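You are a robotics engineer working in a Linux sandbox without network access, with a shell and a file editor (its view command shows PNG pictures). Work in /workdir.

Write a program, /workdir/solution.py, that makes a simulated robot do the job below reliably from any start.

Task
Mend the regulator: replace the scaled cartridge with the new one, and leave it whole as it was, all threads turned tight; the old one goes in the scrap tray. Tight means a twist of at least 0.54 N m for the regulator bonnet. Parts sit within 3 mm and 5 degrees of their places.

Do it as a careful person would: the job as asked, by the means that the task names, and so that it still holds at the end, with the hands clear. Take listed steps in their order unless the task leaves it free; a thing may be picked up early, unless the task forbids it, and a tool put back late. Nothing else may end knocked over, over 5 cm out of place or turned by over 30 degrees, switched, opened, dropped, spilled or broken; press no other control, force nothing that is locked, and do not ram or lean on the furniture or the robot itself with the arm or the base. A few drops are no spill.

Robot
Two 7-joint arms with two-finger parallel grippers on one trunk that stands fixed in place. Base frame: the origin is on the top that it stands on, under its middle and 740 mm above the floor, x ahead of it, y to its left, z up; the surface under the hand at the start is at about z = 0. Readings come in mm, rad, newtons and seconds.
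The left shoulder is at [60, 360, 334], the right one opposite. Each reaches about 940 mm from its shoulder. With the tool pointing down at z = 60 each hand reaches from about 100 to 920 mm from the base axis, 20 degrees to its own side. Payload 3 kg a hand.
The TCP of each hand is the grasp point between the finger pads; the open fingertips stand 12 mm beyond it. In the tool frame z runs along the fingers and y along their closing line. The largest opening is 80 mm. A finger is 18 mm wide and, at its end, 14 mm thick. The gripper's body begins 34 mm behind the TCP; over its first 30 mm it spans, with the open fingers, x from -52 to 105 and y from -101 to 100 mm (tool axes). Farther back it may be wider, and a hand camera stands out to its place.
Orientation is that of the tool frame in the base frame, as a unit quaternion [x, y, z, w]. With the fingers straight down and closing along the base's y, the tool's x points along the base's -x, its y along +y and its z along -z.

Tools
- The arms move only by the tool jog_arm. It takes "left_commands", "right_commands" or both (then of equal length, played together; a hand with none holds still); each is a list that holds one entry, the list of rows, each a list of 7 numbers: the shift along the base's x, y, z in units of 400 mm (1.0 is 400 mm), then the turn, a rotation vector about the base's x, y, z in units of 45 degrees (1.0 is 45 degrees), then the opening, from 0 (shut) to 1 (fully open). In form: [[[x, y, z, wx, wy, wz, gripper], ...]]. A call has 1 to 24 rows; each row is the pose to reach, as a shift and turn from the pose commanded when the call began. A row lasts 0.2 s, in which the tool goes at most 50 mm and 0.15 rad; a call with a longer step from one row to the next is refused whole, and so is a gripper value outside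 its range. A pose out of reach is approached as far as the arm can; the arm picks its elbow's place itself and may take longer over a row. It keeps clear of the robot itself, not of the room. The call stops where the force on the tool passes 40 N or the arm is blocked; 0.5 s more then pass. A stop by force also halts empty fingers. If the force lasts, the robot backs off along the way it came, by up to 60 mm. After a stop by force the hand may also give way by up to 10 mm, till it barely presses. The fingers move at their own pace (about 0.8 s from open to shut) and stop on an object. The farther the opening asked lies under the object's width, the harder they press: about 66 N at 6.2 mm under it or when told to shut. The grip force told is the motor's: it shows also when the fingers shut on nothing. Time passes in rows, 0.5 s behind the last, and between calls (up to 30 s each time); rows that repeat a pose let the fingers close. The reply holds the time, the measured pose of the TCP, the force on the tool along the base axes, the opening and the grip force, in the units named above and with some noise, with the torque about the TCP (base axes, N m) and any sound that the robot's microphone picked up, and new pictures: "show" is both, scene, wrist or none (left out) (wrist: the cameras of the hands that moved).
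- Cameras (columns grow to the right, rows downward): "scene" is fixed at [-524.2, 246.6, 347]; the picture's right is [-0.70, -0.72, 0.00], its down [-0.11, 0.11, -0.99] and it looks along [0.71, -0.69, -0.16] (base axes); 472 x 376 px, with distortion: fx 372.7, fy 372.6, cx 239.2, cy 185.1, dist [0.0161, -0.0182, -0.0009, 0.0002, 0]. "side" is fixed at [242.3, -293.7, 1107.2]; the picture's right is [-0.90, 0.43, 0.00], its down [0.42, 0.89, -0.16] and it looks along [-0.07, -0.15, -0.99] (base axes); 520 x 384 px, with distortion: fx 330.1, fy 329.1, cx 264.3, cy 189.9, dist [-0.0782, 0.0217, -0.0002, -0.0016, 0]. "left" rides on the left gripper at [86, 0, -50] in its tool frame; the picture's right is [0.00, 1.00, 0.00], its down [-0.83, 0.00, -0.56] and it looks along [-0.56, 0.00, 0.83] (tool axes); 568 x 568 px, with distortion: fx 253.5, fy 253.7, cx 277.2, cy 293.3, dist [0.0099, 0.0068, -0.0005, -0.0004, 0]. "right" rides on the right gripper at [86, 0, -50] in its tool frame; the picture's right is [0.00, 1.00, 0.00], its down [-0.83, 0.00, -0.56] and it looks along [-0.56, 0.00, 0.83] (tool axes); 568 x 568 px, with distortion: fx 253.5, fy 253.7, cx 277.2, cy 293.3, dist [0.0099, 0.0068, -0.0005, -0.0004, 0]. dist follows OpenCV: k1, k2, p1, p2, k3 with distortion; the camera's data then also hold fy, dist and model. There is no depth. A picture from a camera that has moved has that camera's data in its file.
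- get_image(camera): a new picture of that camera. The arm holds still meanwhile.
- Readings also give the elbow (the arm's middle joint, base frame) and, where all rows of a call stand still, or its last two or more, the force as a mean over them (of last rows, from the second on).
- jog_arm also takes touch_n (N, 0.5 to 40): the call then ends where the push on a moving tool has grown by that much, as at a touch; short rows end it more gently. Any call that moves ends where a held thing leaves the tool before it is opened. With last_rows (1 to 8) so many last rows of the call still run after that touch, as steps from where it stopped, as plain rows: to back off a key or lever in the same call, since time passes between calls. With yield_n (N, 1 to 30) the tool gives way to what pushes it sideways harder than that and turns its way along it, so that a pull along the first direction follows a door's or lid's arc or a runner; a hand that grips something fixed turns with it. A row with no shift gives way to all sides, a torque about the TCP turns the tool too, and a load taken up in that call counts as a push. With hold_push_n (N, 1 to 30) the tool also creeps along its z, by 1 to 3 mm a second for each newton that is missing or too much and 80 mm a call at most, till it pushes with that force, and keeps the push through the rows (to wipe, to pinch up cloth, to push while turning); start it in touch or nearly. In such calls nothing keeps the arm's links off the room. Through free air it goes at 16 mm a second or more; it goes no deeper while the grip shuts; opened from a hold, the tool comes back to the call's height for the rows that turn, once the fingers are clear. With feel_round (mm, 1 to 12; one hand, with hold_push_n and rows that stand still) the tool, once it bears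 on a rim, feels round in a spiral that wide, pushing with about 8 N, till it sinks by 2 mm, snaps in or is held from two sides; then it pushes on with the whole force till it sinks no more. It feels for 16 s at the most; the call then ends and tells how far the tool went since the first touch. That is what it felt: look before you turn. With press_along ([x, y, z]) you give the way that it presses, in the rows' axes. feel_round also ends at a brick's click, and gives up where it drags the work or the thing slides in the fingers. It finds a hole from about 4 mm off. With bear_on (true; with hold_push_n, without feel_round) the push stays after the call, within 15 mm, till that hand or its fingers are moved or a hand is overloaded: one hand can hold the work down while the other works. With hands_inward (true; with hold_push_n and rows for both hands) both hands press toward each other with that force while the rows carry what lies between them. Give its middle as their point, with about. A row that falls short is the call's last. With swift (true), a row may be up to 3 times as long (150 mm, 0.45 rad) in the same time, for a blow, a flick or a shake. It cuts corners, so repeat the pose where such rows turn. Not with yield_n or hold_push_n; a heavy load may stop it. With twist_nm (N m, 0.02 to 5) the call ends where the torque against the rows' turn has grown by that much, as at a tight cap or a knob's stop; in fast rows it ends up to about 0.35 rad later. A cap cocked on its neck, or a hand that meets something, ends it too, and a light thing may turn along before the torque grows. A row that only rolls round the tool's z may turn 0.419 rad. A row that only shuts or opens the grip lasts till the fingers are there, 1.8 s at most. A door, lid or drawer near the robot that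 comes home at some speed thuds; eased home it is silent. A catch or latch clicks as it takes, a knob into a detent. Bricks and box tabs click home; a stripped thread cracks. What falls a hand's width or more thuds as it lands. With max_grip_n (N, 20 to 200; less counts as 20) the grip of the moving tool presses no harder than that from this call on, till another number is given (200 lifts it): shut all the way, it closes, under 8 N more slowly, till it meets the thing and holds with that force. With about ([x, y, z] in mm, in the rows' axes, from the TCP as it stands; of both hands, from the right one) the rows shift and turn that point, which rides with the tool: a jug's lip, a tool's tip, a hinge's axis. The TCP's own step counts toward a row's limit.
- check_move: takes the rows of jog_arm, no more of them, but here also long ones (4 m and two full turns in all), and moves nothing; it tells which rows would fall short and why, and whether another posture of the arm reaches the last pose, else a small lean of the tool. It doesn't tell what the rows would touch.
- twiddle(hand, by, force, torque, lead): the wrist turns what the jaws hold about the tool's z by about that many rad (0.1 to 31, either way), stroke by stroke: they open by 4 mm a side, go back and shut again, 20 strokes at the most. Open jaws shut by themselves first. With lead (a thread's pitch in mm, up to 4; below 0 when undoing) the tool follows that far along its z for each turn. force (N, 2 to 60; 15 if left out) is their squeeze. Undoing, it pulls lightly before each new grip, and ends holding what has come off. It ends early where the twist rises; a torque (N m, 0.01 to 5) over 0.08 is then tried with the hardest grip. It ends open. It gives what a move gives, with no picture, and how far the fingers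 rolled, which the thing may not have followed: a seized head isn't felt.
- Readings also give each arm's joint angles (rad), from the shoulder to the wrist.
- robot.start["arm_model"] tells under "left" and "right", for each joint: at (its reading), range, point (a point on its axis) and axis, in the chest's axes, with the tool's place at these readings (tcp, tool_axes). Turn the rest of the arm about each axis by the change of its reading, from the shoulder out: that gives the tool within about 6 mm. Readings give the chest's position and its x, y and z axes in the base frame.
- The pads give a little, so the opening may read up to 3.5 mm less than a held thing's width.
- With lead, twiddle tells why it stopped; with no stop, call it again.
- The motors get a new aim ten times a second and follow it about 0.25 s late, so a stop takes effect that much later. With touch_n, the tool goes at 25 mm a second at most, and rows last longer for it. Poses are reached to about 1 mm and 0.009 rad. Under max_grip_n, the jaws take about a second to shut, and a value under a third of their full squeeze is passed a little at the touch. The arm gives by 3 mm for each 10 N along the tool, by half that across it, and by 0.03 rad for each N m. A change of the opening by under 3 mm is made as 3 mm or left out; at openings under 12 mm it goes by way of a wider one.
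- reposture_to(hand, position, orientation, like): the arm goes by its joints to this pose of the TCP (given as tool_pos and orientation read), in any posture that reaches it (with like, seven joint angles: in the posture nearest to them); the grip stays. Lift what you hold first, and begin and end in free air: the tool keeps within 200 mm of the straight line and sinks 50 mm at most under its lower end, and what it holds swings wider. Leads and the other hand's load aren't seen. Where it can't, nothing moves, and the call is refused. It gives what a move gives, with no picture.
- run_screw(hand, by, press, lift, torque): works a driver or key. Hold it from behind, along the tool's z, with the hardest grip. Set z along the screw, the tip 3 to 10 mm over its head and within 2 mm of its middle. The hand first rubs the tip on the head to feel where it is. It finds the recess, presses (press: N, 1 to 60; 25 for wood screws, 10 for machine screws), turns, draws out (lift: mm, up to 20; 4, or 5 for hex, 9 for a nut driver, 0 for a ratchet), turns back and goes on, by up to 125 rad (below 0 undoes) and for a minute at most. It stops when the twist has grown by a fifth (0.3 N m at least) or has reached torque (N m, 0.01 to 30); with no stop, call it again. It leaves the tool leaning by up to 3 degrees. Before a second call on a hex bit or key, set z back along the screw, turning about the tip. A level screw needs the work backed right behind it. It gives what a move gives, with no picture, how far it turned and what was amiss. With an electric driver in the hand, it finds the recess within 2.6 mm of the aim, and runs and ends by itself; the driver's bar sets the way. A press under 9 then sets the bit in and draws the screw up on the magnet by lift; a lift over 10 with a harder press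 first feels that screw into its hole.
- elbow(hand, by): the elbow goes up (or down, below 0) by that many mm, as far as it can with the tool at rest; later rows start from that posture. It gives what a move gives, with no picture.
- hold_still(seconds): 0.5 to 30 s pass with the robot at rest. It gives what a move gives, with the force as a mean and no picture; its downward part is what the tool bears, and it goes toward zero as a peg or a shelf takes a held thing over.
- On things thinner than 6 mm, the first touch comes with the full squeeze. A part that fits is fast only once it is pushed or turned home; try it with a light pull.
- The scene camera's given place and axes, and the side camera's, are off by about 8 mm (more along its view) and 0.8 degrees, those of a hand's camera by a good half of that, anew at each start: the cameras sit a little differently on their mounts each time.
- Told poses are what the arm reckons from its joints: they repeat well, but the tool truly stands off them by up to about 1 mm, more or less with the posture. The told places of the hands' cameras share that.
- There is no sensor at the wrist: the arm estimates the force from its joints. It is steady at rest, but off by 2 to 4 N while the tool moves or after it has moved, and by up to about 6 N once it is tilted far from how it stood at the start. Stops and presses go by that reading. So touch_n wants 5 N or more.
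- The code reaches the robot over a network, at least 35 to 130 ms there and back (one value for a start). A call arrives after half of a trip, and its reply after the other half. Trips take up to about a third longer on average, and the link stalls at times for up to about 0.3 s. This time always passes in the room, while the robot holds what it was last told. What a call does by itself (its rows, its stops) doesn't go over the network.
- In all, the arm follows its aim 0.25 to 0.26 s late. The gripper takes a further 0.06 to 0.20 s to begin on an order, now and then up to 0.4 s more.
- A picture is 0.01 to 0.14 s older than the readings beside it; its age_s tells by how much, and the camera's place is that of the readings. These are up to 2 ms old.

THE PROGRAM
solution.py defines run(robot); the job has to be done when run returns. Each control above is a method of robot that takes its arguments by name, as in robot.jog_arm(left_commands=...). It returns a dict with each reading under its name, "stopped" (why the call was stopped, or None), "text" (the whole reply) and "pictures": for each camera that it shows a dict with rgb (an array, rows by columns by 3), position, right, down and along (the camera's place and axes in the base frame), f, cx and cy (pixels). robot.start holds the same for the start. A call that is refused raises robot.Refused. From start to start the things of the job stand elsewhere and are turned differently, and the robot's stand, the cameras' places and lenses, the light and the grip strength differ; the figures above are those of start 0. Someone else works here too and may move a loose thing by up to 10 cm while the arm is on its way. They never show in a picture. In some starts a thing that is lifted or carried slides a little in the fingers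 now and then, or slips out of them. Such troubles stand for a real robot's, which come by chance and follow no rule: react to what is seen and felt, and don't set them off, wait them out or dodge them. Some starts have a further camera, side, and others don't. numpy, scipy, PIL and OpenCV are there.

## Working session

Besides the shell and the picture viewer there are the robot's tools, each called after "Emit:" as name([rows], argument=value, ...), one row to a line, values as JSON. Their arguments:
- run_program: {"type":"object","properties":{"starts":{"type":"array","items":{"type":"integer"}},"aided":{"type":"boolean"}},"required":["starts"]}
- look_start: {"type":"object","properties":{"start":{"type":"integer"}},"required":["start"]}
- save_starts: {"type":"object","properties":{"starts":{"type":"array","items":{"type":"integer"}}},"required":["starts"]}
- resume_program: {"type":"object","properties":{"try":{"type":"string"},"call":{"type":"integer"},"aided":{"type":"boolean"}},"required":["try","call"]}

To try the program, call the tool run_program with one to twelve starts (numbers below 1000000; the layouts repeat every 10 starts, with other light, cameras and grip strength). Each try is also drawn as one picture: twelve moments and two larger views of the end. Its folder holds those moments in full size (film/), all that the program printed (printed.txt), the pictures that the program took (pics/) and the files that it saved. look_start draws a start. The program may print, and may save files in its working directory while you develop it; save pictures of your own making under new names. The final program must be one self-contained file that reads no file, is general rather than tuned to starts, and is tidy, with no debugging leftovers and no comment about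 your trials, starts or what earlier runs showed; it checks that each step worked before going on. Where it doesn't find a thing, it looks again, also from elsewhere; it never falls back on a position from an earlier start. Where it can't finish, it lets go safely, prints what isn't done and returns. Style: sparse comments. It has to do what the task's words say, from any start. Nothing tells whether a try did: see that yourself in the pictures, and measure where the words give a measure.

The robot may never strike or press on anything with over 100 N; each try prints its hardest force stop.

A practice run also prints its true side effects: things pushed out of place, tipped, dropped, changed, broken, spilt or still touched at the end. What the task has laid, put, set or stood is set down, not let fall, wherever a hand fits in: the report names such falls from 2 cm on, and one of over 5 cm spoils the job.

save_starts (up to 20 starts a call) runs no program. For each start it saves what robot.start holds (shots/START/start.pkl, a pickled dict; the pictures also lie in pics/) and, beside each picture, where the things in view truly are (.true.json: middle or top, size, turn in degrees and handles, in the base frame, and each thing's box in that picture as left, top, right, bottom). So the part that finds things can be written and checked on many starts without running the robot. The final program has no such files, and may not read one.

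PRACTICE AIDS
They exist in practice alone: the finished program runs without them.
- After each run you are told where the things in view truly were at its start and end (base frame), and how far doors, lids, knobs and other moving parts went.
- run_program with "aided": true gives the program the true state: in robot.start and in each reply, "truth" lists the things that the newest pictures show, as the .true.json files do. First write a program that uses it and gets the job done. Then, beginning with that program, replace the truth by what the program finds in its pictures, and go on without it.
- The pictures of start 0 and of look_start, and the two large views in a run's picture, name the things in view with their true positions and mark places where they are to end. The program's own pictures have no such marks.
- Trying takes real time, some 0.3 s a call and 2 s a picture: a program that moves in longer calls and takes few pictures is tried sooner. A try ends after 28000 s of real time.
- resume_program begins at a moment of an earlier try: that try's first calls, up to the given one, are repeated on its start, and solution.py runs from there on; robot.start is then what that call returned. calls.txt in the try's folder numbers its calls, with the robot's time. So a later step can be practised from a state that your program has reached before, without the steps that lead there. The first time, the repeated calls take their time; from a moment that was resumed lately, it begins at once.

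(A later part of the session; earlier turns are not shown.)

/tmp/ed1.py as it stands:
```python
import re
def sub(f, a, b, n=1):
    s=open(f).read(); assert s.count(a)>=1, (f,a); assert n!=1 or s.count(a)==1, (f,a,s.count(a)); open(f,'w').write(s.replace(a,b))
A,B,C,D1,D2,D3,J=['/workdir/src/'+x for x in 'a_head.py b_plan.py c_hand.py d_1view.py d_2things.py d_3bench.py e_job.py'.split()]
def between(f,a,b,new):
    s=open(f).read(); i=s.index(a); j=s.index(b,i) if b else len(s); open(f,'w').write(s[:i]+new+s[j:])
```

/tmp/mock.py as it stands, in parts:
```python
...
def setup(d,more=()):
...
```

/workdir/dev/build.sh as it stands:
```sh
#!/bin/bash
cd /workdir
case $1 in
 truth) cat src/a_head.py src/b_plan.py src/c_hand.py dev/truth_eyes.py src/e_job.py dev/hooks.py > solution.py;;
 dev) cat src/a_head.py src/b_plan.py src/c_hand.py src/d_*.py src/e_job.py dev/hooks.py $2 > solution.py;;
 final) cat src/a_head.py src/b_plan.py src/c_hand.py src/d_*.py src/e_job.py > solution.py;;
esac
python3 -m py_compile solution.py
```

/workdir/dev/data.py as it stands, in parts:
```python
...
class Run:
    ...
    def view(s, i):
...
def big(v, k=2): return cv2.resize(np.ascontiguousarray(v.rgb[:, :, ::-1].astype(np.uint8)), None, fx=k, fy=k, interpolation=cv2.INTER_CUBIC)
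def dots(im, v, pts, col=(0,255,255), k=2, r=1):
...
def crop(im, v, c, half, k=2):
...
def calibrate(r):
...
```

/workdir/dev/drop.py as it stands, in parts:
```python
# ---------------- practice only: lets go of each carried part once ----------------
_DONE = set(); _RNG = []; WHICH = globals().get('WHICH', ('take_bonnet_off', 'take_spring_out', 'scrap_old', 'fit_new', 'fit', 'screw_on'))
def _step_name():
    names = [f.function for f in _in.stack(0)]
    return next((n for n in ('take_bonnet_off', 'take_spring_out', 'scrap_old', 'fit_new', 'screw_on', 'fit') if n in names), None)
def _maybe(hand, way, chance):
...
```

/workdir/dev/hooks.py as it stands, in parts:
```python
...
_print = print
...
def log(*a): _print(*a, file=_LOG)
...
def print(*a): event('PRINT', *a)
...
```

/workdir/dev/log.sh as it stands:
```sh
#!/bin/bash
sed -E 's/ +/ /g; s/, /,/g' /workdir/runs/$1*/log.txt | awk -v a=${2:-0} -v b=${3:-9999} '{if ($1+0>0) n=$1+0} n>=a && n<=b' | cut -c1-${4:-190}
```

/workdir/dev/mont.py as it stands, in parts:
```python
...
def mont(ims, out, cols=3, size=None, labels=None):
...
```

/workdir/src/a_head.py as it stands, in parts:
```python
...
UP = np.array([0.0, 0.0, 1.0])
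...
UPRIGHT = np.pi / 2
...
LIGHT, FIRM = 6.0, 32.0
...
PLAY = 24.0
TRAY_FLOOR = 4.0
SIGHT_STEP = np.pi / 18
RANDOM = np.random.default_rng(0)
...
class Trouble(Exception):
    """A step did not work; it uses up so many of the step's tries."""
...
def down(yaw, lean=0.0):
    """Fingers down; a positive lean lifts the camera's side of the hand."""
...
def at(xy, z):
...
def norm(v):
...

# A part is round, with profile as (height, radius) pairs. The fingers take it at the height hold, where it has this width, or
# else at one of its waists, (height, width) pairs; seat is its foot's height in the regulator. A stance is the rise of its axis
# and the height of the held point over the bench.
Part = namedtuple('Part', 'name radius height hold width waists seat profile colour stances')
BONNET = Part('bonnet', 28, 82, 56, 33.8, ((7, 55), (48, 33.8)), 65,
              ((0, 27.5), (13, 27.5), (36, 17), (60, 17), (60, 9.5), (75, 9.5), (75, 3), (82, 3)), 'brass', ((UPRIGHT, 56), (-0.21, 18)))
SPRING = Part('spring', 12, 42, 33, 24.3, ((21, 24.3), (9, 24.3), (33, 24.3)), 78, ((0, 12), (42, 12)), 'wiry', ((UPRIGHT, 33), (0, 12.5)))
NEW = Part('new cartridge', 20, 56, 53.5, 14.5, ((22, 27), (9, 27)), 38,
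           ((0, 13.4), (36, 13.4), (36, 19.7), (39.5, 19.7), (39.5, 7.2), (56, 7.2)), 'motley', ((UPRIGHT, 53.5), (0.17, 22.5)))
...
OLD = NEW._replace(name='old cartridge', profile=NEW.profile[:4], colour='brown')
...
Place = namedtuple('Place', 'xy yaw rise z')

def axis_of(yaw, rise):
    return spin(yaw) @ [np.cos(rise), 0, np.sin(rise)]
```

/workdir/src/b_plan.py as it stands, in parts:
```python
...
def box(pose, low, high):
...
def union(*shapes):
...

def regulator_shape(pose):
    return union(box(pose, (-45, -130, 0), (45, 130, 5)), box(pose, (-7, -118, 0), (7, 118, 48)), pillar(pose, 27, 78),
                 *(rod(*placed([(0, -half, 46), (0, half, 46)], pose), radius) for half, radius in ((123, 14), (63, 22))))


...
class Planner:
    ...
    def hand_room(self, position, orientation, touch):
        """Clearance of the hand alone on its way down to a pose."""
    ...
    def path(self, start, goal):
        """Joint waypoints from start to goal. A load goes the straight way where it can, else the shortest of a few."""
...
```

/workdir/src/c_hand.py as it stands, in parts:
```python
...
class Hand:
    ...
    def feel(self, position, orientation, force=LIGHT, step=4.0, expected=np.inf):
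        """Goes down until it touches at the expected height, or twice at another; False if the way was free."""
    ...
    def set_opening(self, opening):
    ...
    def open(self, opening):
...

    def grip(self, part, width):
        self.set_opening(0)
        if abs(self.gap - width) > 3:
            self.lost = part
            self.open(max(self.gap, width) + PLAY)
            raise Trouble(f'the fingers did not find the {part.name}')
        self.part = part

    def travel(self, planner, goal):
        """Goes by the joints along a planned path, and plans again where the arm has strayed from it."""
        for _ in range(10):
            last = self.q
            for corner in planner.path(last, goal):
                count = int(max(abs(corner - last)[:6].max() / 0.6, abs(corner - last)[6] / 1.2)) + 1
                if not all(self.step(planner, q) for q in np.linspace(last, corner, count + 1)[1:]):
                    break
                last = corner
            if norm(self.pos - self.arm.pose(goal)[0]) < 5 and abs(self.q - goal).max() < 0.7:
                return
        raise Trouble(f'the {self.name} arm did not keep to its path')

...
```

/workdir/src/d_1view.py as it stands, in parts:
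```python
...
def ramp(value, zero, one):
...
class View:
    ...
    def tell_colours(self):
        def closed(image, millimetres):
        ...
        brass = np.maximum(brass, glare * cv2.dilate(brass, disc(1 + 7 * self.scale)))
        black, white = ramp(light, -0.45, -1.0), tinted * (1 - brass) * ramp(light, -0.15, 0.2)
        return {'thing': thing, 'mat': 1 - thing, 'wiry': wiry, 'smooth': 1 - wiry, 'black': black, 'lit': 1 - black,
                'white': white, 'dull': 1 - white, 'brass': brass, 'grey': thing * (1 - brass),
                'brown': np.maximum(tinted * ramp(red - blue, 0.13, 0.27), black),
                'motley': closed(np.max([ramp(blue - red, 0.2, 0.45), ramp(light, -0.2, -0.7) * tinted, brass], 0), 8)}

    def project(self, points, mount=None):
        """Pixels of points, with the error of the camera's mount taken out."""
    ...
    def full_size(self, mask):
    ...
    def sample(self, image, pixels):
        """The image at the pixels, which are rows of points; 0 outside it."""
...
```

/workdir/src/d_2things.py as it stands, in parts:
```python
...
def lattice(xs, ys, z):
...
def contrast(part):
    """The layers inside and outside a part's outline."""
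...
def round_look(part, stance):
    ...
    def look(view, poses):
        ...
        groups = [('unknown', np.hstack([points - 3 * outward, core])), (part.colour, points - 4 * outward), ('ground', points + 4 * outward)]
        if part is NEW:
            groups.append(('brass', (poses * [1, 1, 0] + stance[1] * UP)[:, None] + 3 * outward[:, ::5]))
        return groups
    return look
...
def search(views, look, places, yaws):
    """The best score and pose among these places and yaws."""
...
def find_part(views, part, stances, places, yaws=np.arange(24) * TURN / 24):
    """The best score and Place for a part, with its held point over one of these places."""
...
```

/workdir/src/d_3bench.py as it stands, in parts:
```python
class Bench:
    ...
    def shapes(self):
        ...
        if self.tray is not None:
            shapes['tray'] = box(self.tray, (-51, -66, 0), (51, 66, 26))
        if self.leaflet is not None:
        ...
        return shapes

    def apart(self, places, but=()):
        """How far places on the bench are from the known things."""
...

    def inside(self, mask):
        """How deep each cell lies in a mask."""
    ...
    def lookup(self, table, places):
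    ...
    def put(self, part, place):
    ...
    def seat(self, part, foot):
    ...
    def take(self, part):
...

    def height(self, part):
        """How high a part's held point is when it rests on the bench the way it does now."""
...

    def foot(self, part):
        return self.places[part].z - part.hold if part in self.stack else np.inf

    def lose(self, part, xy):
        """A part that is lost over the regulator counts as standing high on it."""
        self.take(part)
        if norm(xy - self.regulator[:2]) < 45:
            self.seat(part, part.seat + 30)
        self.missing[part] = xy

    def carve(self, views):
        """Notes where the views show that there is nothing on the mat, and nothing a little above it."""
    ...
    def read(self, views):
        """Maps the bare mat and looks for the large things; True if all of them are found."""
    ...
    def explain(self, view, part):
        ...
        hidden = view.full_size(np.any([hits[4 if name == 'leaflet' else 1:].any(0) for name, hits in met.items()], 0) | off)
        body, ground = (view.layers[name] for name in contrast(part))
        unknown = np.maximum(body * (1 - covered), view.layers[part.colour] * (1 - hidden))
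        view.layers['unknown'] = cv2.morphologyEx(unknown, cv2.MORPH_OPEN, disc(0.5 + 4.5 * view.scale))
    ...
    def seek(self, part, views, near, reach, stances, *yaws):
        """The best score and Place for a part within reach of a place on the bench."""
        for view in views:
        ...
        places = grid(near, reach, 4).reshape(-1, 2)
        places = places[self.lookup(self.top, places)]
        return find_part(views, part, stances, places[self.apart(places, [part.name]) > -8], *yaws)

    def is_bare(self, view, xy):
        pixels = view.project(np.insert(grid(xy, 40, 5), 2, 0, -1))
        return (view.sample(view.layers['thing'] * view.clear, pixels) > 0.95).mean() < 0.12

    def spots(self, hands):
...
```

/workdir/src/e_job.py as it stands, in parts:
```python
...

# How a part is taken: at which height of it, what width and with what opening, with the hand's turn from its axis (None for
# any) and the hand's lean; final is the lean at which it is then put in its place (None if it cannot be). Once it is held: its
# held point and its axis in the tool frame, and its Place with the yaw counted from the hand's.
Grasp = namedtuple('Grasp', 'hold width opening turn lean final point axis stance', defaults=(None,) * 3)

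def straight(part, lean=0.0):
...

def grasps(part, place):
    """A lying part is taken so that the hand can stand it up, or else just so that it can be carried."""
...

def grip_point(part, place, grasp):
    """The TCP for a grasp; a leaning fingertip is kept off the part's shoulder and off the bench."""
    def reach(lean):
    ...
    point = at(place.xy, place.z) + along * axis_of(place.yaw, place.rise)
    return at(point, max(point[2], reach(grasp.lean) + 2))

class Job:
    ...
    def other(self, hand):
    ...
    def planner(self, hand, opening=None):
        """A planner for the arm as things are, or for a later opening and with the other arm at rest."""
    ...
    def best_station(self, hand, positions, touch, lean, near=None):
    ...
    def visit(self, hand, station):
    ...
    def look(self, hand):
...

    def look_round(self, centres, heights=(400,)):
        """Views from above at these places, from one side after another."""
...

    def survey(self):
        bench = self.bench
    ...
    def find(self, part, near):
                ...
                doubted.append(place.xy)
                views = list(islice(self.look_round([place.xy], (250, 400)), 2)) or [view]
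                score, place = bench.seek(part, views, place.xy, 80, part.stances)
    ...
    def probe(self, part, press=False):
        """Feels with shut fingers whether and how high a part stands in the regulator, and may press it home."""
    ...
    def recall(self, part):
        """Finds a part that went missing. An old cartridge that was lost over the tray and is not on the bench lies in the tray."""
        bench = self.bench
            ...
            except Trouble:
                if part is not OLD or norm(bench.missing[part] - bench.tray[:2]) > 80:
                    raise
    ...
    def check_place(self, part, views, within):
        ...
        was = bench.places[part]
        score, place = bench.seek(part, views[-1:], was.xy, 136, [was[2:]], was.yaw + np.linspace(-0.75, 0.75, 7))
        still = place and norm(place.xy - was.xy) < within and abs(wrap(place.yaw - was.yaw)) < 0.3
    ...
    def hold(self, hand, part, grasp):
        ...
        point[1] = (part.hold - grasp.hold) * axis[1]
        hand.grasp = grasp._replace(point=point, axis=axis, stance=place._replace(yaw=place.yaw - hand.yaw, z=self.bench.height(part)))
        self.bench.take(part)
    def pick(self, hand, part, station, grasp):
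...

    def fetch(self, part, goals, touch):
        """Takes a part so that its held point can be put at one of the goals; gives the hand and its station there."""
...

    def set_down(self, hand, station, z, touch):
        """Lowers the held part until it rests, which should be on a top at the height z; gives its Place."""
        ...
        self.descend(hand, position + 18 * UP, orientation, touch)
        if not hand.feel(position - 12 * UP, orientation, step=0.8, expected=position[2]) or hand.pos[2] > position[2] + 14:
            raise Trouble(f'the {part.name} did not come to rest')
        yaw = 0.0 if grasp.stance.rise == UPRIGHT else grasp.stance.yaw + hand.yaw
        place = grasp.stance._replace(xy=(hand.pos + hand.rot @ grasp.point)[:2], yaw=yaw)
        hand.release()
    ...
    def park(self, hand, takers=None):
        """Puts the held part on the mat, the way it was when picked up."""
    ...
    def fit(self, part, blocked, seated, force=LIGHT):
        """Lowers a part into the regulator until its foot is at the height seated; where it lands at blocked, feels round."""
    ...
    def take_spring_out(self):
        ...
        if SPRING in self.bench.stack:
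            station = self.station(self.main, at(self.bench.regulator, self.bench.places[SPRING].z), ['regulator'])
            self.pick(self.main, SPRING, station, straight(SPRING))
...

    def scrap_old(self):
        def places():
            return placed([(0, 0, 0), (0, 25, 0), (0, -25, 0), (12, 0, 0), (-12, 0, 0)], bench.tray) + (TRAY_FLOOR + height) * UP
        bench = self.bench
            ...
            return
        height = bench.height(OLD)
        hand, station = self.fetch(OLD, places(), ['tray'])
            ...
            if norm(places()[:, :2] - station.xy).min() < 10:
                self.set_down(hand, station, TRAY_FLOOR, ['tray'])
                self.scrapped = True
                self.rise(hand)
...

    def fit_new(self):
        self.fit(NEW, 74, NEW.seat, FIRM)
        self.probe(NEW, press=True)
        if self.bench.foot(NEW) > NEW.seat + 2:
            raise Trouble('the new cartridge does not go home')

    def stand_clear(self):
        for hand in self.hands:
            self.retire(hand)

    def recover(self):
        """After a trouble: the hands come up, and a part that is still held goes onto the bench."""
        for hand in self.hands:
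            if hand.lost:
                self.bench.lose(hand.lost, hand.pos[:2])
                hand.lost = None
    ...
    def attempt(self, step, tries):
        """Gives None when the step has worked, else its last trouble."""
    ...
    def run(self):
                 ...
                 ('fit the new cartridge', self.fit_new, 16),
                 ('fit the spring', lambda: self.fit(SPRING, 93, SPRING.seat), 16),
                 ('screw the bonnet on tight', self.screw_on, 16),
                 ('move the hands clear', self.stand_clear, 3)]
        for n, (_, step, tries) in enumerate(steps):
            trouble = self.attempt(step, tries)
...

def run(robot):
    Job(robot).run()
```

```bash
cd /workdir; cat > /tmp/d3.py <<'E'
import sys; sys.path.insert(0,'/workdir/dev')
from data import *
ims=[];lab=[]
for s,c,n0 in ((45,(143,-239,22),300),(42,(143,-287,18),119),(47,(133,-17,18),127),(25,(366,106,18),148),(41,(293,-138,88),116)):
    r=Run('/workdir/runs/015_start%d'%s,70); calibrate(r); c=np.array(c,float); k=0
    L=[l for l in open(r.d+'/log.txt') if ' PIC p' in l]; I=[int(re.search(r'PIC p(\d+)',l).group(1))-1 for l in L if int(l.split()[0])>n0]
    I=sorted([i for i in I if i<len(r.recs)],key=lambda i: norm(r.recs[i]['pic']['position']-c))
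    used=[]
    for i in I:
        v=r.view(i)
        if v.sample(v.clear,v.project(c[None,None]))[0,0]>0.9 and k<3 and all(norm(v.origin-u)>60 for u in used):
            used.append(v.origin); ims.append(crop(big(v,2),v,c,220,2)); lab.append('%d p%d'%(s,i+1)); k+=1
mont(ims,'/workdir/view/cramp.png',5,None,lab)
E
python3 /tmp/d3.py; dev/log.sh 015_start45 318 332 170
```

```text
318 screw_on>fit>recall>_jf>find PIC p34 
 # find_part bonnet 0.46 [ 150.1 -224.5 1.11 -0.21] true [143.0,-239.0,22.0] 104 -21.0
!! 318 FIND bonnet [ 144. -238. 21.] -0.2 true [143.0,-239.0,22.0] 104 n 318 rel [-159. -389. 22.]
 # station r [ 146.65 -231.52 19.67] yaw 1.11 lean 0.75 sweep 0.0 room 4
319 screw_on>fit>fetch>pick>approach>open r t722 cpu2.3 [442.4,-437.2,440.2] y140.5 F [-0.9,2.7,2.0] T -0.09 g 49.9 
320 pick>approach>visit>retire>travel>_hs l t724 [541.7,255.6,435.0] y-156.1 F [-0.2,-0.2,0.1] T 0.08 g 50.2 dev 0.01 
321 pick>approach>visit>retire>travel>_hs l t726 [270.5,687.2,439.6] y-137.2 F [-1.2,-1.0,0.6] T 0.14 g 50.2 dev 0.01 
322 fetch>pick>approach>visit>travel>_hs r t728 [320.9,-234.7,315.1] y103.8 F [0.8,1.3,2.2] T -0.19 g 49.9 dev 0.01 
323 fetch>pick>approach>visit>travel>_hs r t731 [146.8,-231.4,215.1] y63.7 F [2.3,1.7,1.9] T -0.29 g 49.9 dev 0.01 
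324 screw_on>fit>fetch>pick>approach PIC p35 
 # find_part bonnet 0.75 [ 148.1 -227.5 1.18 -0.21] true [143.0,-239.0,22.0] 104 -21.0
 # trace [ 148.43 -227.1 1.15] 0.90
325 fetch>pick>approach>descend>go r t737 [145.6,-234.2,86.2] y65.6 F [-0.6,1.5,3.4] T -0.19 g 49.9 
326 screw_on>fit>fetch>pick>approach PIC p36 
 # find_part bonnet 0.54 [ 151.43 -226.1 1.08 -0.21] true [143.0,-239.0,22.0] 104 -21.0
 # trace [ 148.43 -227.03 1.15] 0.57
327 fetch>pick>approach>descend>go r t740 [144.8,-234.0,67.8] y66.0 F [0.9,1.6,2.8] T -0.1 g 49.9 
328 fit>fetch>pick>approach>feel r t742 [145.9,-233.6,39.4] y66.0 F [-0.1,3.5,6.5] T -0.06 g 49.9 STOP
329 screw_on>fit>fetch>pick>approach>feel r t743 [145.2,-233.8,41.3] y66.0 F [-0.3,2.5,2.9] T -0.15 g 49.9 
330 fit>fetch>pick>approach>feel r t745 [145.3,-233.8,39.8] y66.0 F [-0.8,0.8,6.3] T -0.14 g 49.9 STOP
!! 330 TROUBLE the fingers met something over the bonnet
331 recover>_jr>rise>go r t747 [145.6,-234.1,214.5] y66.0 F [0.5,2.6,2.2] T -0.23 g 49.9 
 # station r [ 15.3 -233.8 400. ] yaw 0.00 lean 0.00 sweep 0.0 room 14
 # station l [ 15.3 -233.8 400. ] yaw 0.00 lean 0.00 sweep 0.0 room -38
 # station r [ 145.3 -363.8 400. ] yaw 1.57 lean 0.00 sweep 0.0 room 5
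 # station l [ 145.3 -363.8 400. ] yaw 1.57 lean 0.00 sweep 0.0 room -56
 # station r [ 145.3 -103.8 400. ] yaw -1.57 lean 0.00 sweep 0.0 room 44
332 _jf>find>visit>travel>_hs r t752 cpu3.0 [220.4,-120.6,407.1] y134.8 F [1.3,1.5,2.6] T -0.31 g 49.9 dev 0.03 
```

View /workdir/view/cramp.png

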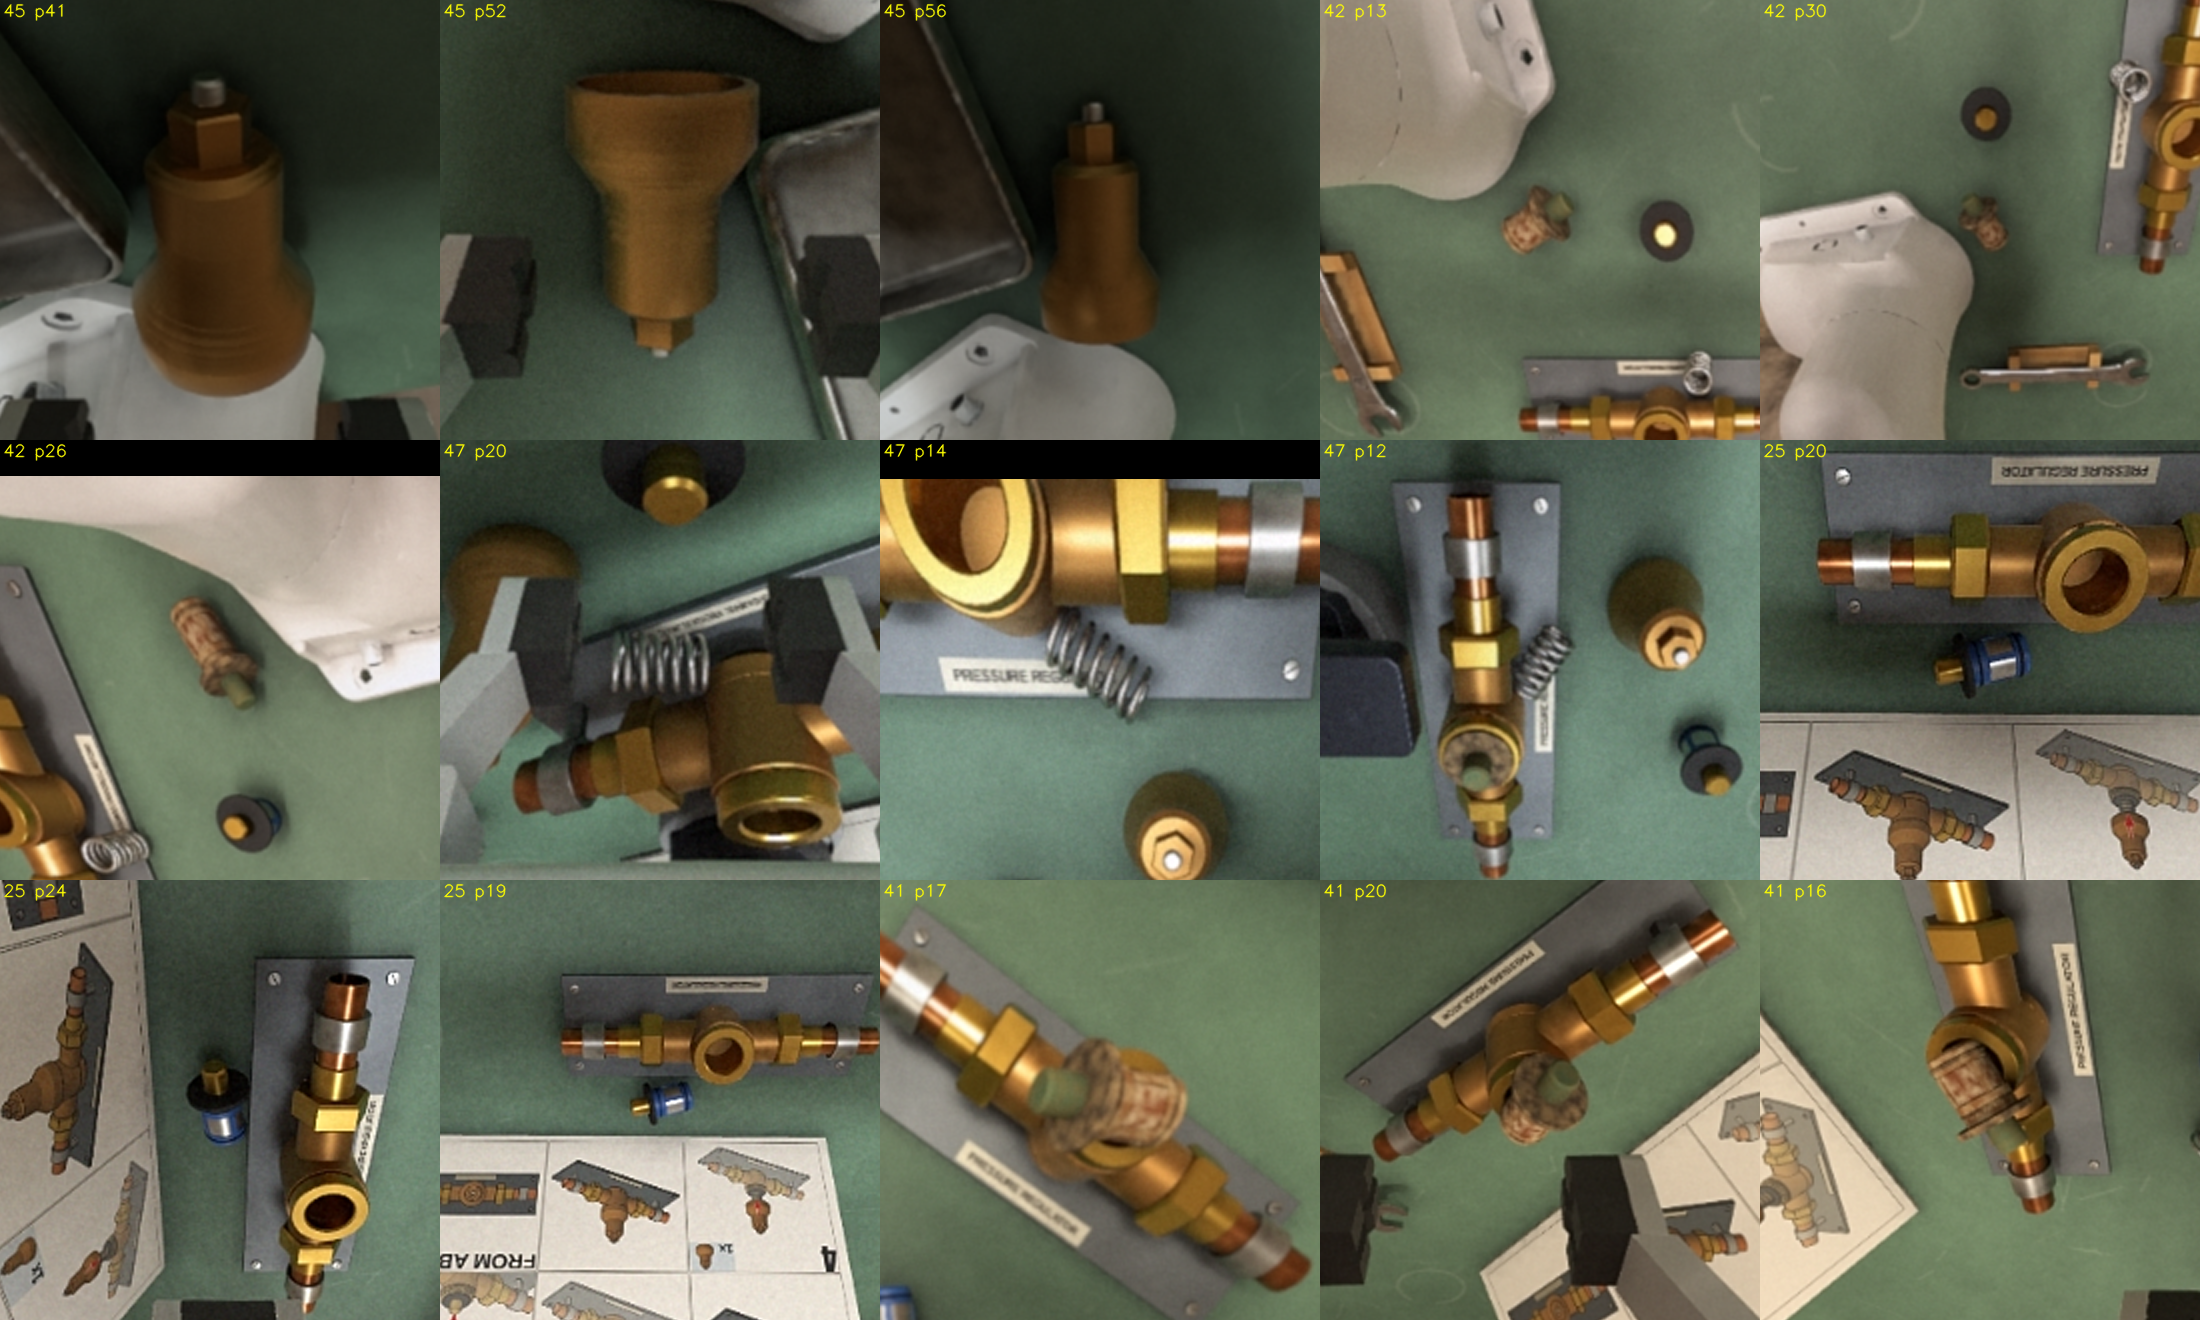

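```bash
cd /workdir; rm -rf /tmp/src_015; cp -r src /tmp/src_015; cat > /tmp/e1.py <<'E'
exec(open('/tmp/ed1.py').read())
# head
sub(A,"TRAY_FLOOR = 4.0\n","RAISED = 4.5\n")
sub(A,"""# A part is round, with profile as (height, radius) pairs. The fingers take it at the height hold, where it has this width, or
# else at one of its waists, (height, width) pairs; seat is its foot's height in the regulator. A stance is the rise of its axis
# and the height of the held point over the bench.""","""# A part is round, with profile as (height, radius) pairs. The fingers take it at the height hold, where it has this width, or
# else at one of its waists; seat is its foot's height in the regulator. A stance is the rise of its axis and the height of the
# held point over the top that it rests on.""")
sub(A,"((7, 55), (48, 33.8)), 65,","(48, 7, 72), 65,")
sub(A,"((21, 24.3), (9, 24.3), (33, 24.3)), 78","(21, 6, 36), 78")
sub(A,"((22, 27), (9, 27)), 38","(22, 7, 52), 38")
# colours
sub(D1,"""        black, white = ramp(light, -0.45, -1.0), tinted * (1 - brass) * ramp(light, -0.15, 0.2)
""","""        black, white, bluish = ramp(light, -0.45, -1.0), tinted * (1 - brass) * ramp(light, -0.15, 0.2), ramp(blue - red, 0.2, 0.45)
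""")
sub(D1,"""'brass': brass, 'grey': thing * (1 - brass),
                'brown': np.maximum(tinted * ramp(red - blue, 0.13, 0.27), black),
                'motley': closed(np.max([ramp(blue - red, 0.2, 0.45), ramp(light""","""'brass': brass, 'plain': 1 - brass, 'grey': thing * (1 - brass),
                'brown': np.maximum(tinted * ramp(red - blue, 0.13, 0.27), black * (1 - bluish)),
                'motley': closed(np.max([bluish, ramp(light""")
sub(D2,"""        if part is NEW:
            groups.append(('brass', (poses * [1, 1, 0] + stance[1] * UP)[:, None] + 3 * outward[:, ::5]))
""","""        if part in (NEW, OLD):
            stem = (poses * [1, 1, 0] + stance[1] * UP)[:, None] + 3 * outward[:, ::5]
            groups.append(('brass' if part is NEW else 'plain', stem))
""")
# shapes
sub(B,"def regulator_shape(pose):","""def tray_shape(pose):
    outside, inside = box(pose, (-51, -66, 0), (51, 66, 26)), box(pose, (-46, -61, RAISED), (46, 61, 500))
    return lambda p: np.maximum(outside(p), -inside(p))


def regulator_shape(pose):""")
sub(B,"(45, 130, 5)), box","(45, 130, RAISED)), box")
sub(D3,"box(self.tray, (-51, -66, 0), (51, 66, 26))","tray_shape(self.tray)")
between(D3,"    def apart(self","    def inside(self",'''    def apart(self, places, but=(), z=15):
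        """How far places on the bench are from the known things."""
        return union(*(shape for name, shape in self.shapes.items() if name not in but))(np.insert(places, 2, z, -1))

    def in_sight(self, origin, xy):
        way = np.linspace(at(xy, 20), origin, 40)
        return self.apart(way[5:, :2], [part.name for part in self.places], way[5:, 2]).min() > 8

''')
between(D3,"    def height(self, part)","    def foot(self","")
sub(D3,"< 45:\n            self.seat(part, part.seat + 30)","< 130:\n            self.seat(part, part.seat + 30)")
sub(D3,"A part that is lost over the regulator counts","A part that is lost near the regulator counts")
sub(D3,"""        body, ground = (view.layers[name] for name in contrast(part))
""","""        view.clear = np.minimum(view.clear, 1 - view.full_size(np.any([hits[6:] for hits in met.values()], (0, 1))))
        body, ground = (view.layers[name] for name in contrast(part))
""")
between(D3,"        places = places[self.lookup(self.top, places)]\n","    def is_bare",'''        places = places[self.lookup(self.top, places)]
        places = places[self.apart(places, [part.name]) > -8]
        floor = RAISED * (union(regulator_shape(self.regulator), tray_shape(self.tray))(np.insert(places, 2, 2, 1)) < 0)
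        return max((find_part(views, part, [(rise, z + level) for rise, z in stances], places[floor == level], *yaws)
                    for level in np.union1d(floor, 0)), key=lambda found: found[0])

''')
sub(D3,'''"""The best score and Place for a part within reach of a place on the bench."""''','''"""The best score and Place for a part within reach of a place; it may also be on the regulator's plate or in the tray."""''')
sub(A,"""def axis_of(yaw, rise):""",'''def stance_of(part, place):
    return place.rise, dict(part.stances)[place.rise]


def axis_of(yaw, rise):''')
# hand
between(C,"    def grip(self, part, width)","    def travel",'''    def grip(self, part, width):
        opening = self.opening
        self.set_opening(0)
        if abs(self.gap - width) > 3 if width else self.gap < 9:
            self.lost = part
            self.open(opening)
            raise Trouble(f'the fingers did not find the {part.name}')
        self.part = part

''')
# grasps
sub(J,"what width and with what opening, with the hand's turn from its axis (None for\n# any) and the hand's lean; final","what width (None for any) and with what opening, with the hand's turn from its\n# axis (None for any) and the hand's lean; final")
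between(J,"# How a part is taken","Grasp = namedtuple","""# How a part is taken: at which height of it, at what width, with what opening, with what turn of the hand from its axis and with
# what lean; width and turn may be left open. final is the lean at which it is then put in its place, None if it cannot be. Once
# it is held: its held point and its axis in the tool frame, and its Place with the yaw counted from the hand's.
""")
between(J,"def grasps(part, place)","def grip_point",'''def loose(part, hold, opening, turn, lean):
    """A grasp that is only good for carrying; a part that lies askew turns in the fingers."""
    return Grasp(hold, None, opening, turn, lean, lean if part is OLD else None)


def span(part, hold, turn):
    """How wide a lying part is between the fingers."""
    heights = np.linspace(0, part.height, 50)
    points = (heights - hold + 1j * np.outer(np.linspace(-1, 1, 15), np.interp(heights, *zip(*part.profile)))) * np.exp(1j * turn)
    return 2 * abs(points.imag[abs(points.real) < 11]).max()


def grasps(part, place):
    """A lying part is taken so that the hand can stand it up, if there is room for that."""
    if place.rise == UPRIGHT:
        askew = place.z - part.hold > part.seat + 4
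        return [straight(part, lean) for lean in (0.0, 0.25, -0.35, 0.45, 0.7)] + [loose(part, part.height - 14, 80, None, 0.0)] * int(askew)
    tip = UPRIGHT - place.rise
    erecting = [straight(part, lean)._replace(turn=turn, final=lean + (tip if turn else -tip))
                for turn, lean in ((np.pi, -0.3), (0, 0.7), (0, 0.5), (np.pi, 0.0), (0, 0.0))]
    holds = [*product(part.waists, (0, 0.4, -0.4)), *product([part.height / 2], (UPRIGHT, 1.2, -1.2, 0.8, -0.8))]
    carrying = [loose(part, hold, min(span(part, hold, turn) + 14, 80), turn + flip, lean)
                for lean in (0.0, 0.2, 0.4, -0.2, 0.6, -0.35, 0.8) for hold, turn in holds for flip in (0, np.pi) if span(part, hold, turn) < 72]
    return carrying if part is OLD else erecting + carrying


''')
sub(J,"return at(point, max(point[2], reach(grasp.lean) + 2))","return at(point, max(point[2], place.z - stance_of(part, place)[1] + reach(grasp.lean) + 2))")
between(J,"    def look_round(","    def survey",'''    def look_round(self, centres, close=False):
        """Views from above at these places, from one side after another; close views have nothing in their way."""
        for centre, yaw in product(centres, (0, UPRIGHT, -UPRIGHT, np.pi)):
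            for height, hand in product((250, 400) if close else (400,), sorted(self.hands, key=lambda hand: norm(hand.pos[:2] - centre))):
                position = at(centre, height) - (height - 140) / 2 * axis_of(yaw, 0)
                if not close or self.bench.in_sight(position + down(yaw) @ hand.camera_place, centre):
                    station = self.station(hand, position, None, yaw)
                    if station.room > 20:
                        self.visit(hand, station)
                        yield self.look(hand)
                        break

''')
sub(J,"self.look_round([place.xy], (250, 400))","self.look_round([place.xy], close=True)")
sub(J,"- bench.tray[:2]) > 80:","- bench.tray[:2]) > 130:")
sub(J,"was lost over the tray and","was lost by the tray and")
sub(J,"136, [was[2:]], was.yaw","136, [stance_of(part, was)], was.yaw")
sub(J,"z=self.bench.height(part)))","z=stance_of(part, place)[1]))")
between(J,"    def fetch(self","    def set_down",'''    def ranked_grasps(self, part, touch):
        """The grasps that leave the hand room, each with the most that it may be worth and what speaks against it."""
        place = self.bench.places[part]
        tried = [grasp for was, xy, grasp in self.tried_grasps if was is part and norm(xy - place.xy) < 20]
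        ranked = []
        for grasp in grasps(part, place):
            room, handicap = 20, 8 * (grasp.final is None) + sum(5 * (grasp[:3] == other[:3]) + 7 * (grasp == other) for other in tried)
            if grasp.turn is not None:
                pose = grip_point(part, place, grasp), down(place.yaw + grasp.turn, grasp.lean)
                room = min(self.planner(self.main, grasp.opening).hand_room(*pose, touch), room)
                handicap += 5 * abs(np.sin(2 * grasp.turn))
            if room >= 3:
                ranked.append((room - handicap, handicap, grasp))
        return sorted(ranked, key=lambda entry: -entry[0])

    def lift(self, part, goals, touch):
        """Picks a part up, if it can so that its held point can be put at one of the goals; gives the hand and its station there."""
        place = self.bench.places[part]
        beside = ['regulator' if part in self.bench.stack else part.name]
        best = -np.inf,
        for n, ((most, handicap, grasp), hand) in enumerate(product(self.ranked_grasps(part, beside), (self.main, self.other(self.main)))):
            if most > best[0] + 1 + n / 10:
                yaw = None if grasp.turn is None else place.yaw + grasp.turn
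                source = self.station(hand, grip_point(part, place, grasp), beside, yaw, grasp.lean, opening=grasp.opening)
                goal = source.room >= 3 and grasp.final is not None and self.best_station(hand, goals, touch, grasp.final, source.q)
                direct = goal and goal.room >= 6
                merit = min(source.room, goal.room if direct else 20, 20) - handicap - 20 * (grasp.final is not None and not direct)
                if source.room >= 3 and merit > best[0]:
                    best = merit, hand, grasp, source, direct and goal
        if len(best) == 1:
            self.bench.lose(part, place.xy)
            raise Trouble(f'the {part.name} is out of clear reach', 4)
        _, hand, grasp, source, goal = best
        self.tried_grasps.append((part, place.xy, grasp))
        self.pick(hand, part, source, grasp)
        return hand, goal

    def fetch(self, part, goals, touch):
        """A part that cannot be taken to a goal at once is put in the open, for the next try."""
        hand, goal = self.lift(part, goals, touch)
        if not goal:
            self.park(hand, self.hands)
            raise Trouble(f'the {part.name} cannot be taken all the way')
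        return hand, goal

''')
sub(J,"if not hand.feel(position - 12 * UP, orientation, step=0.8, expected=position[2]) or","if not hand.feel(at(position, z), orientation, step=0.8, expected=position[2]) or")
sub(J,"place = grasp.stance._replace(xy=(hand.pos + hand.rot @ grasp.point)[:2], yaw=yaw)","place = Place((hand.pos + hand.rot @ grasp.point)[:2], yaw, grasp.stance.rise, z + grasp.stance.z)")
between(J,"            station = self.station(self.main, at(self.bench.regulator, self.bench.places[SPRING].z)","    def scrap_old",'''            hand, _ = self.lift(SPRING, [at(self.bench.regulator, SPRING.seat + SPRING.hold)], ['regulator'])
            self.park(hand)

''')
sub(J,"(TRAY_FLOOR + height)","(RAISED + height)")
sub(J,"height = bench.height(OLD)","_, height = stance_of(OLD, bench.places[OLD])")
sub(J,"                self.set_down(hand, station, TRAY_FLOOR, ['tray'])\n","                bench.put(OLD, self.set_down(hand, station, RAISED, ['tray']))\n")
between(J,"    def fit_new(self)","    def stand_clear",'''    def fit_new(self):
        self.fit(NEW, 74, NEW.seat, FIRM)
        self.check_home(NEW, press=True)

    def fit_spring(self):
        self.fit(SPRING, 93, SPRING.seat)
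        self.check_home(SPRING)

    def check_home(self, part, press=False):
        self.probe(part, press)
        if self.bench.foot(part) > part.seat + 2.5:
            raise Trouble(f'the {part.name} does not go home')

''')
sub(J,"lambda: self.fit(SPRING, 93, SPRING.seat)","self.fit_spring")
between(J,"        for n, (_, step, tries) in enumerate(steps):","\n\ndef run(robot)",'''        for n, (name, step, tries) in enumerate(steps):
            trouble = self.attempt(step, tries)
            if trouble:
                if self.attempt(self.recover, 3):
                    self.attempt(self.let_go, 1)
                elif step == self.scrap_old and OLD not in self.bench.stack:
                    print(f'Not done, as {trouble}: {name}.')
                    continue
                print(f'Stopped, as {trouble}. Not done: ' + '; '.join(name for name, _, _ in steps[n:]) + '.')
                return
''')
E
python3 /tmp/e1.py; grep -n "TRAY_FLOOR\|\.height(" src/*; sed -i "s/'fit_new', 'fit', 'screw_on'/'fit_new', 'fit_spring', 'screw_on'/; s/'fit_new', 'screw_on', 'fit')/'fit_new', 'screw_on', 'fit_spring')/" dev/drop.py; dev/build.sh dev
```

```text
(no output)
```

```bash
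cd /workdir; cat > /tmp/e2.py <<'E'
exec(open('/tmp/ed1.py').read())
between(D3,"    def lose(self","    def carve",'''    def lose(self, part, xy, stray=20):
        """A part that may have strayed onto the regulator counts as standing high on it."""
        self.take(part)
        if norm(xy - self.regulator[:2]) < stray:
            self.seat(part, part.seat + 30)
        self.missing[part] = xy

''')
sub(J,"self.bench.lose(hand.lost, hand.pos[:2])","self.bench.lose(hand.lost, hand.pos[:2], STRAY)")
sub(J,"- bench.tray[:2]) > 130:","- bench.tray[:2]) > STRAY:")
sub(A,"RAISED = 4.5\n","RAISED = 4.5\nSTRAY = 130.0\n")
E
python3 /tmp/e2.py; dev/build.sh dev; cat > /tmp/m2.py <<'E'
__name__='x'; exec(open('/tmp/mock.py').read())
def t2(job,part,xy,yaw,z=0,st=1):
    t=time.time(); job.tried_grasps=[]; s=part.stances[st]; job.bench.put(part,Place(np.array(xy,float),yaw,s[0],s[1]+z))
    goals=[at(job.bench.tray,22)] if part is OLD else [at(job.bench.regulator,part.seat+part.hold)]
    n=len(job.ranked_grasps(part,[part.name])); t1=time.time()-t
    try: r=job.lift(part,goals,['tray' if part is OLD else 'regulator'])[1]; r=r and r.room
    except Trouble as e: r=e
    _print(part.name,xy,yaw,r,n,'%.1fs %.1fs'%(t1,time.time()-t),flush=True); job.bench.take(part)
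E
cat > /tmp/m3.py <<'E'
exec(open('/tmp/m2.py').read())
job=setup('015_start45',(8,9,10)); job.bench.tray=np.array([72,-176,job.bench.tray[2]]); t2(job,BONNET,(148.4,-227),1.15)
job=setup('015_start25',(8,9,10)); t2(job,NEW,(367-2,105-25),-1.65)
job=setup('015_start42',(8,9,10)); t2(job,OLD,(147,-262),1.4)
job=setup('015_start47',(8,9,10)); t2(job,SPRING,(139,-7),1.05,4.5)
E
grep -h "find_part" runs/015_start25/log.txt | tail -1;grep -h "find_part" runs/015_start42/log.txt | tail -1;grep -h "find_part" runs/015_start47/log.txt | tail -1; python3 /tmp/m3.py
```

```text
   # find_part new cartridge 0.70 [370.4   80.7    4.84   0.17] true [366.0, 106.0, 18.0] 80 14.0
   # find_part old cartridge 0.73 [ 131.8  -267.2     2.09    0.17] true [143.0, -287.0, 18.0] 80 -159.0
   # find_part spring 0.68 [140.18  -6.89   1.24   0.  ] true [133.0, -17.0, 18.0] 90 148.0
   pick left 9 (72, None, np.float64(33.0), 3.141592653589793, -0.35, None)
bonnet (148.4, -227) 1.15 False 16 0.2s 1.5s
new cartridge (365, 80) -1.65 the new cartridge is out of clear reach 0 0.3s 0.5s
old cartridge (147, -262) 1.4 the old cartridge is out of clear reach 0 0.3s 0.6s
   pick left 3 (21.0, None, np.float64(61.84222771806367), -1.2, 0.6, None)
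spring (139, -7) 1.05 False 4 0.3s 1.2s
```

```bash
cd /workdir; cat >> /tmp/m2.py <<'E'
def why(job,part,xy,yaw,z=0,top=8):
    s=part.stances[1]; place=Place(np.array(xy,float),yaw,s[0],s[1]+z); job.bench.put(part,place); out=[]
    for g in grasps(part,place):
        pl=job.planner(job.main,g.opening); S=dict(pl.shapes); P=grip_point(part,place,g),down(place.yaw+g.turn,g.lean)
        r=pl.hand_room(*P,[part.name]); d={}
        for k in S:
            pl.shapes={k:S[k]}; d[k]=round(pl.hand_room(*P,[part.name]))
        pl.shapes={}; b=round(pl.hand_room(*P,[part.name]))
        out.append((round(r,1),np.round([g.hold,g.opening,g.turn,g.lean],1).tolist(),b,{k:v for k,v in d.items() if v<min(b,15)}))
    for o in sorted(out,key=lambda o:-o[0])[:top]: _print(*o)
    job.bench.take(part)
E
cat > /tmp/m3.py <<'E'
exec(open('/tmp/m2.py').read())
job=setup('015_start25',(8,9,10)); _print(job.bench.regulator,job.bench.leaflet); why(job,NEW,(370.4,80.7),4.84)
job=setup('015_start42',(8,9,10)); why(job,OLD,(131.8,-267.2),2.09)
job=setup('015_start47',(8,9,10)); why(job,SPRING,(140,-7),1.24,4.5)
E
python3 /tmp/m3.py
```

```text
[300. 144.   0.] [509.32  67.27  -0.01]
0.5 [28.0, 70.0, 1.6, 0.2] 182 {'regulator': 0, 'leaflet': 8}
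-3.4 [28.0, 75.9, 1.2, 0.4] 144 {'regulator': 3, 'leaflet': -3}
-4.2 [28.0, 70.0, 1.6, 0.4] 144 {'regulator': 10, 'leaflet': -4}
-4.9 [28.0, 75.9, 1.9, 0.2] 182 {'regulator': -5, 'leaflet': -4}
-9.8 [28.0, 75.9, 1.2, 0.2] 182 {'regulator': -10, 'leaflet': 8}
-10.3 [28.0, 72.8, 0.8, 0.2] 182 {'regulator': -10, 'leaflet': -10}
-10.5 [28.0, 70.0, 1.6, 0.0] 209 {'regulator': -11}
-10.7 [28.0, 75.9, 4.3, 0.2] 182 {'regulator': -11, 'leaflet': -8}
-8.0 [52.0, 62.3, 2.7, -0.4] 93 {'stand': -8, 'new cartridge': -8}
-8.8 [28.0, 80.0, -0.8, 0.8] 50 {'stand': -9, 'new cartridge': -7}
-9.3 [28.0, 80.0, 1.9, -0.4] 77 {'stand': -9}
-10.7 [52.0, 62.3, -0.4, 0.2] 198 {'stand': -11, 'new cartridge': 11}
-10.8 [22.0, 65.2, -0.4, 0.8] 46 {'stand': -11, 'new cartridge': -9, 'old cartridge': 6}
-11.1 [52.0, 62.3, 2.7, -0.2] 152 {'stand': -11, 'new cartridge': -3}
-11.2 [52.0, 62.3, -0.4, 0.4] 160 {'stand': -11, 'new cartridge': 0}
-12.0 [52.0, 62.3, -0.4, 0.6] 115 {'stand': -12, 'new cartridge': -9}
13.2 [21.0, 61.8, -1.2, 0.6] 112 {'regulator': 13}
12.6 [21.0, 61.8, -1.2, 0.8] 63 {'new cartridge': 13, 'regulator': 13}
0.6 [21.0, 60.8, -0.8, 0.6] 112 {'new cartridge': 8, 'regulator': 1}
0.1 [21.0, 60.8, -0.8, 0.8] 63 {'new cartridge': 0, 'regulator': 1}
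-0.1 [21.0, 56.0, 4.7, 0.6] 112 {'regulator': 0}
-0.1 [21.0, 56.0, 4.7, 0.8] 63 {'regulator': 0}
-0.3 [21.0, 61.8, -1.2, 0.4] 155 {'stand': 0, 'regulator': 5}
-1.3 [21.0, 60.8, -0.8, 0.4] 155 {'stand': 6, 'regulator': -1}
```

```bash
cd /workdir; cat > /tmp/d4.py <<'E'
import sys; sys.path.insert(0,'/workdir/dev')
from data import *
ims=[]
for s,I in ((42,(13,26,30,14)),(45,(33,34))):
    r=Run('/workdir/runs/015_start%d'%s,40); calibrate(r); sh=at(r.hands['right'].arm.shoulder,0); print(sh)
    for i in I:
        v=r.view(i-1); im=big(v,2)
        a=np.linspace(-1.6,1.6,30)
        dots(im,v,sh+72*axis_of(a,0),(0,0,255),2,2); dots(im,v,sh+60*axis_of(a,0)+140*UP,(255,0,0),2,2)
        dots(im,v,sh+lattice(np.arange(-150,80,20),(-95,95),0),(0,255,255),2,2); dots(im,v,sh+lattice([10],(-95,95),0),(255,0,255),2,4)
        ims.append(crop(im,v,sh+(20,40,40),300,2))
mont(ims,'/workdir/view/base.png',3)
E
python3 /tmp/d4.py
```

```text
[  60.14 -360.08    0.  ]
[  60.1 -360.     0. ]
```

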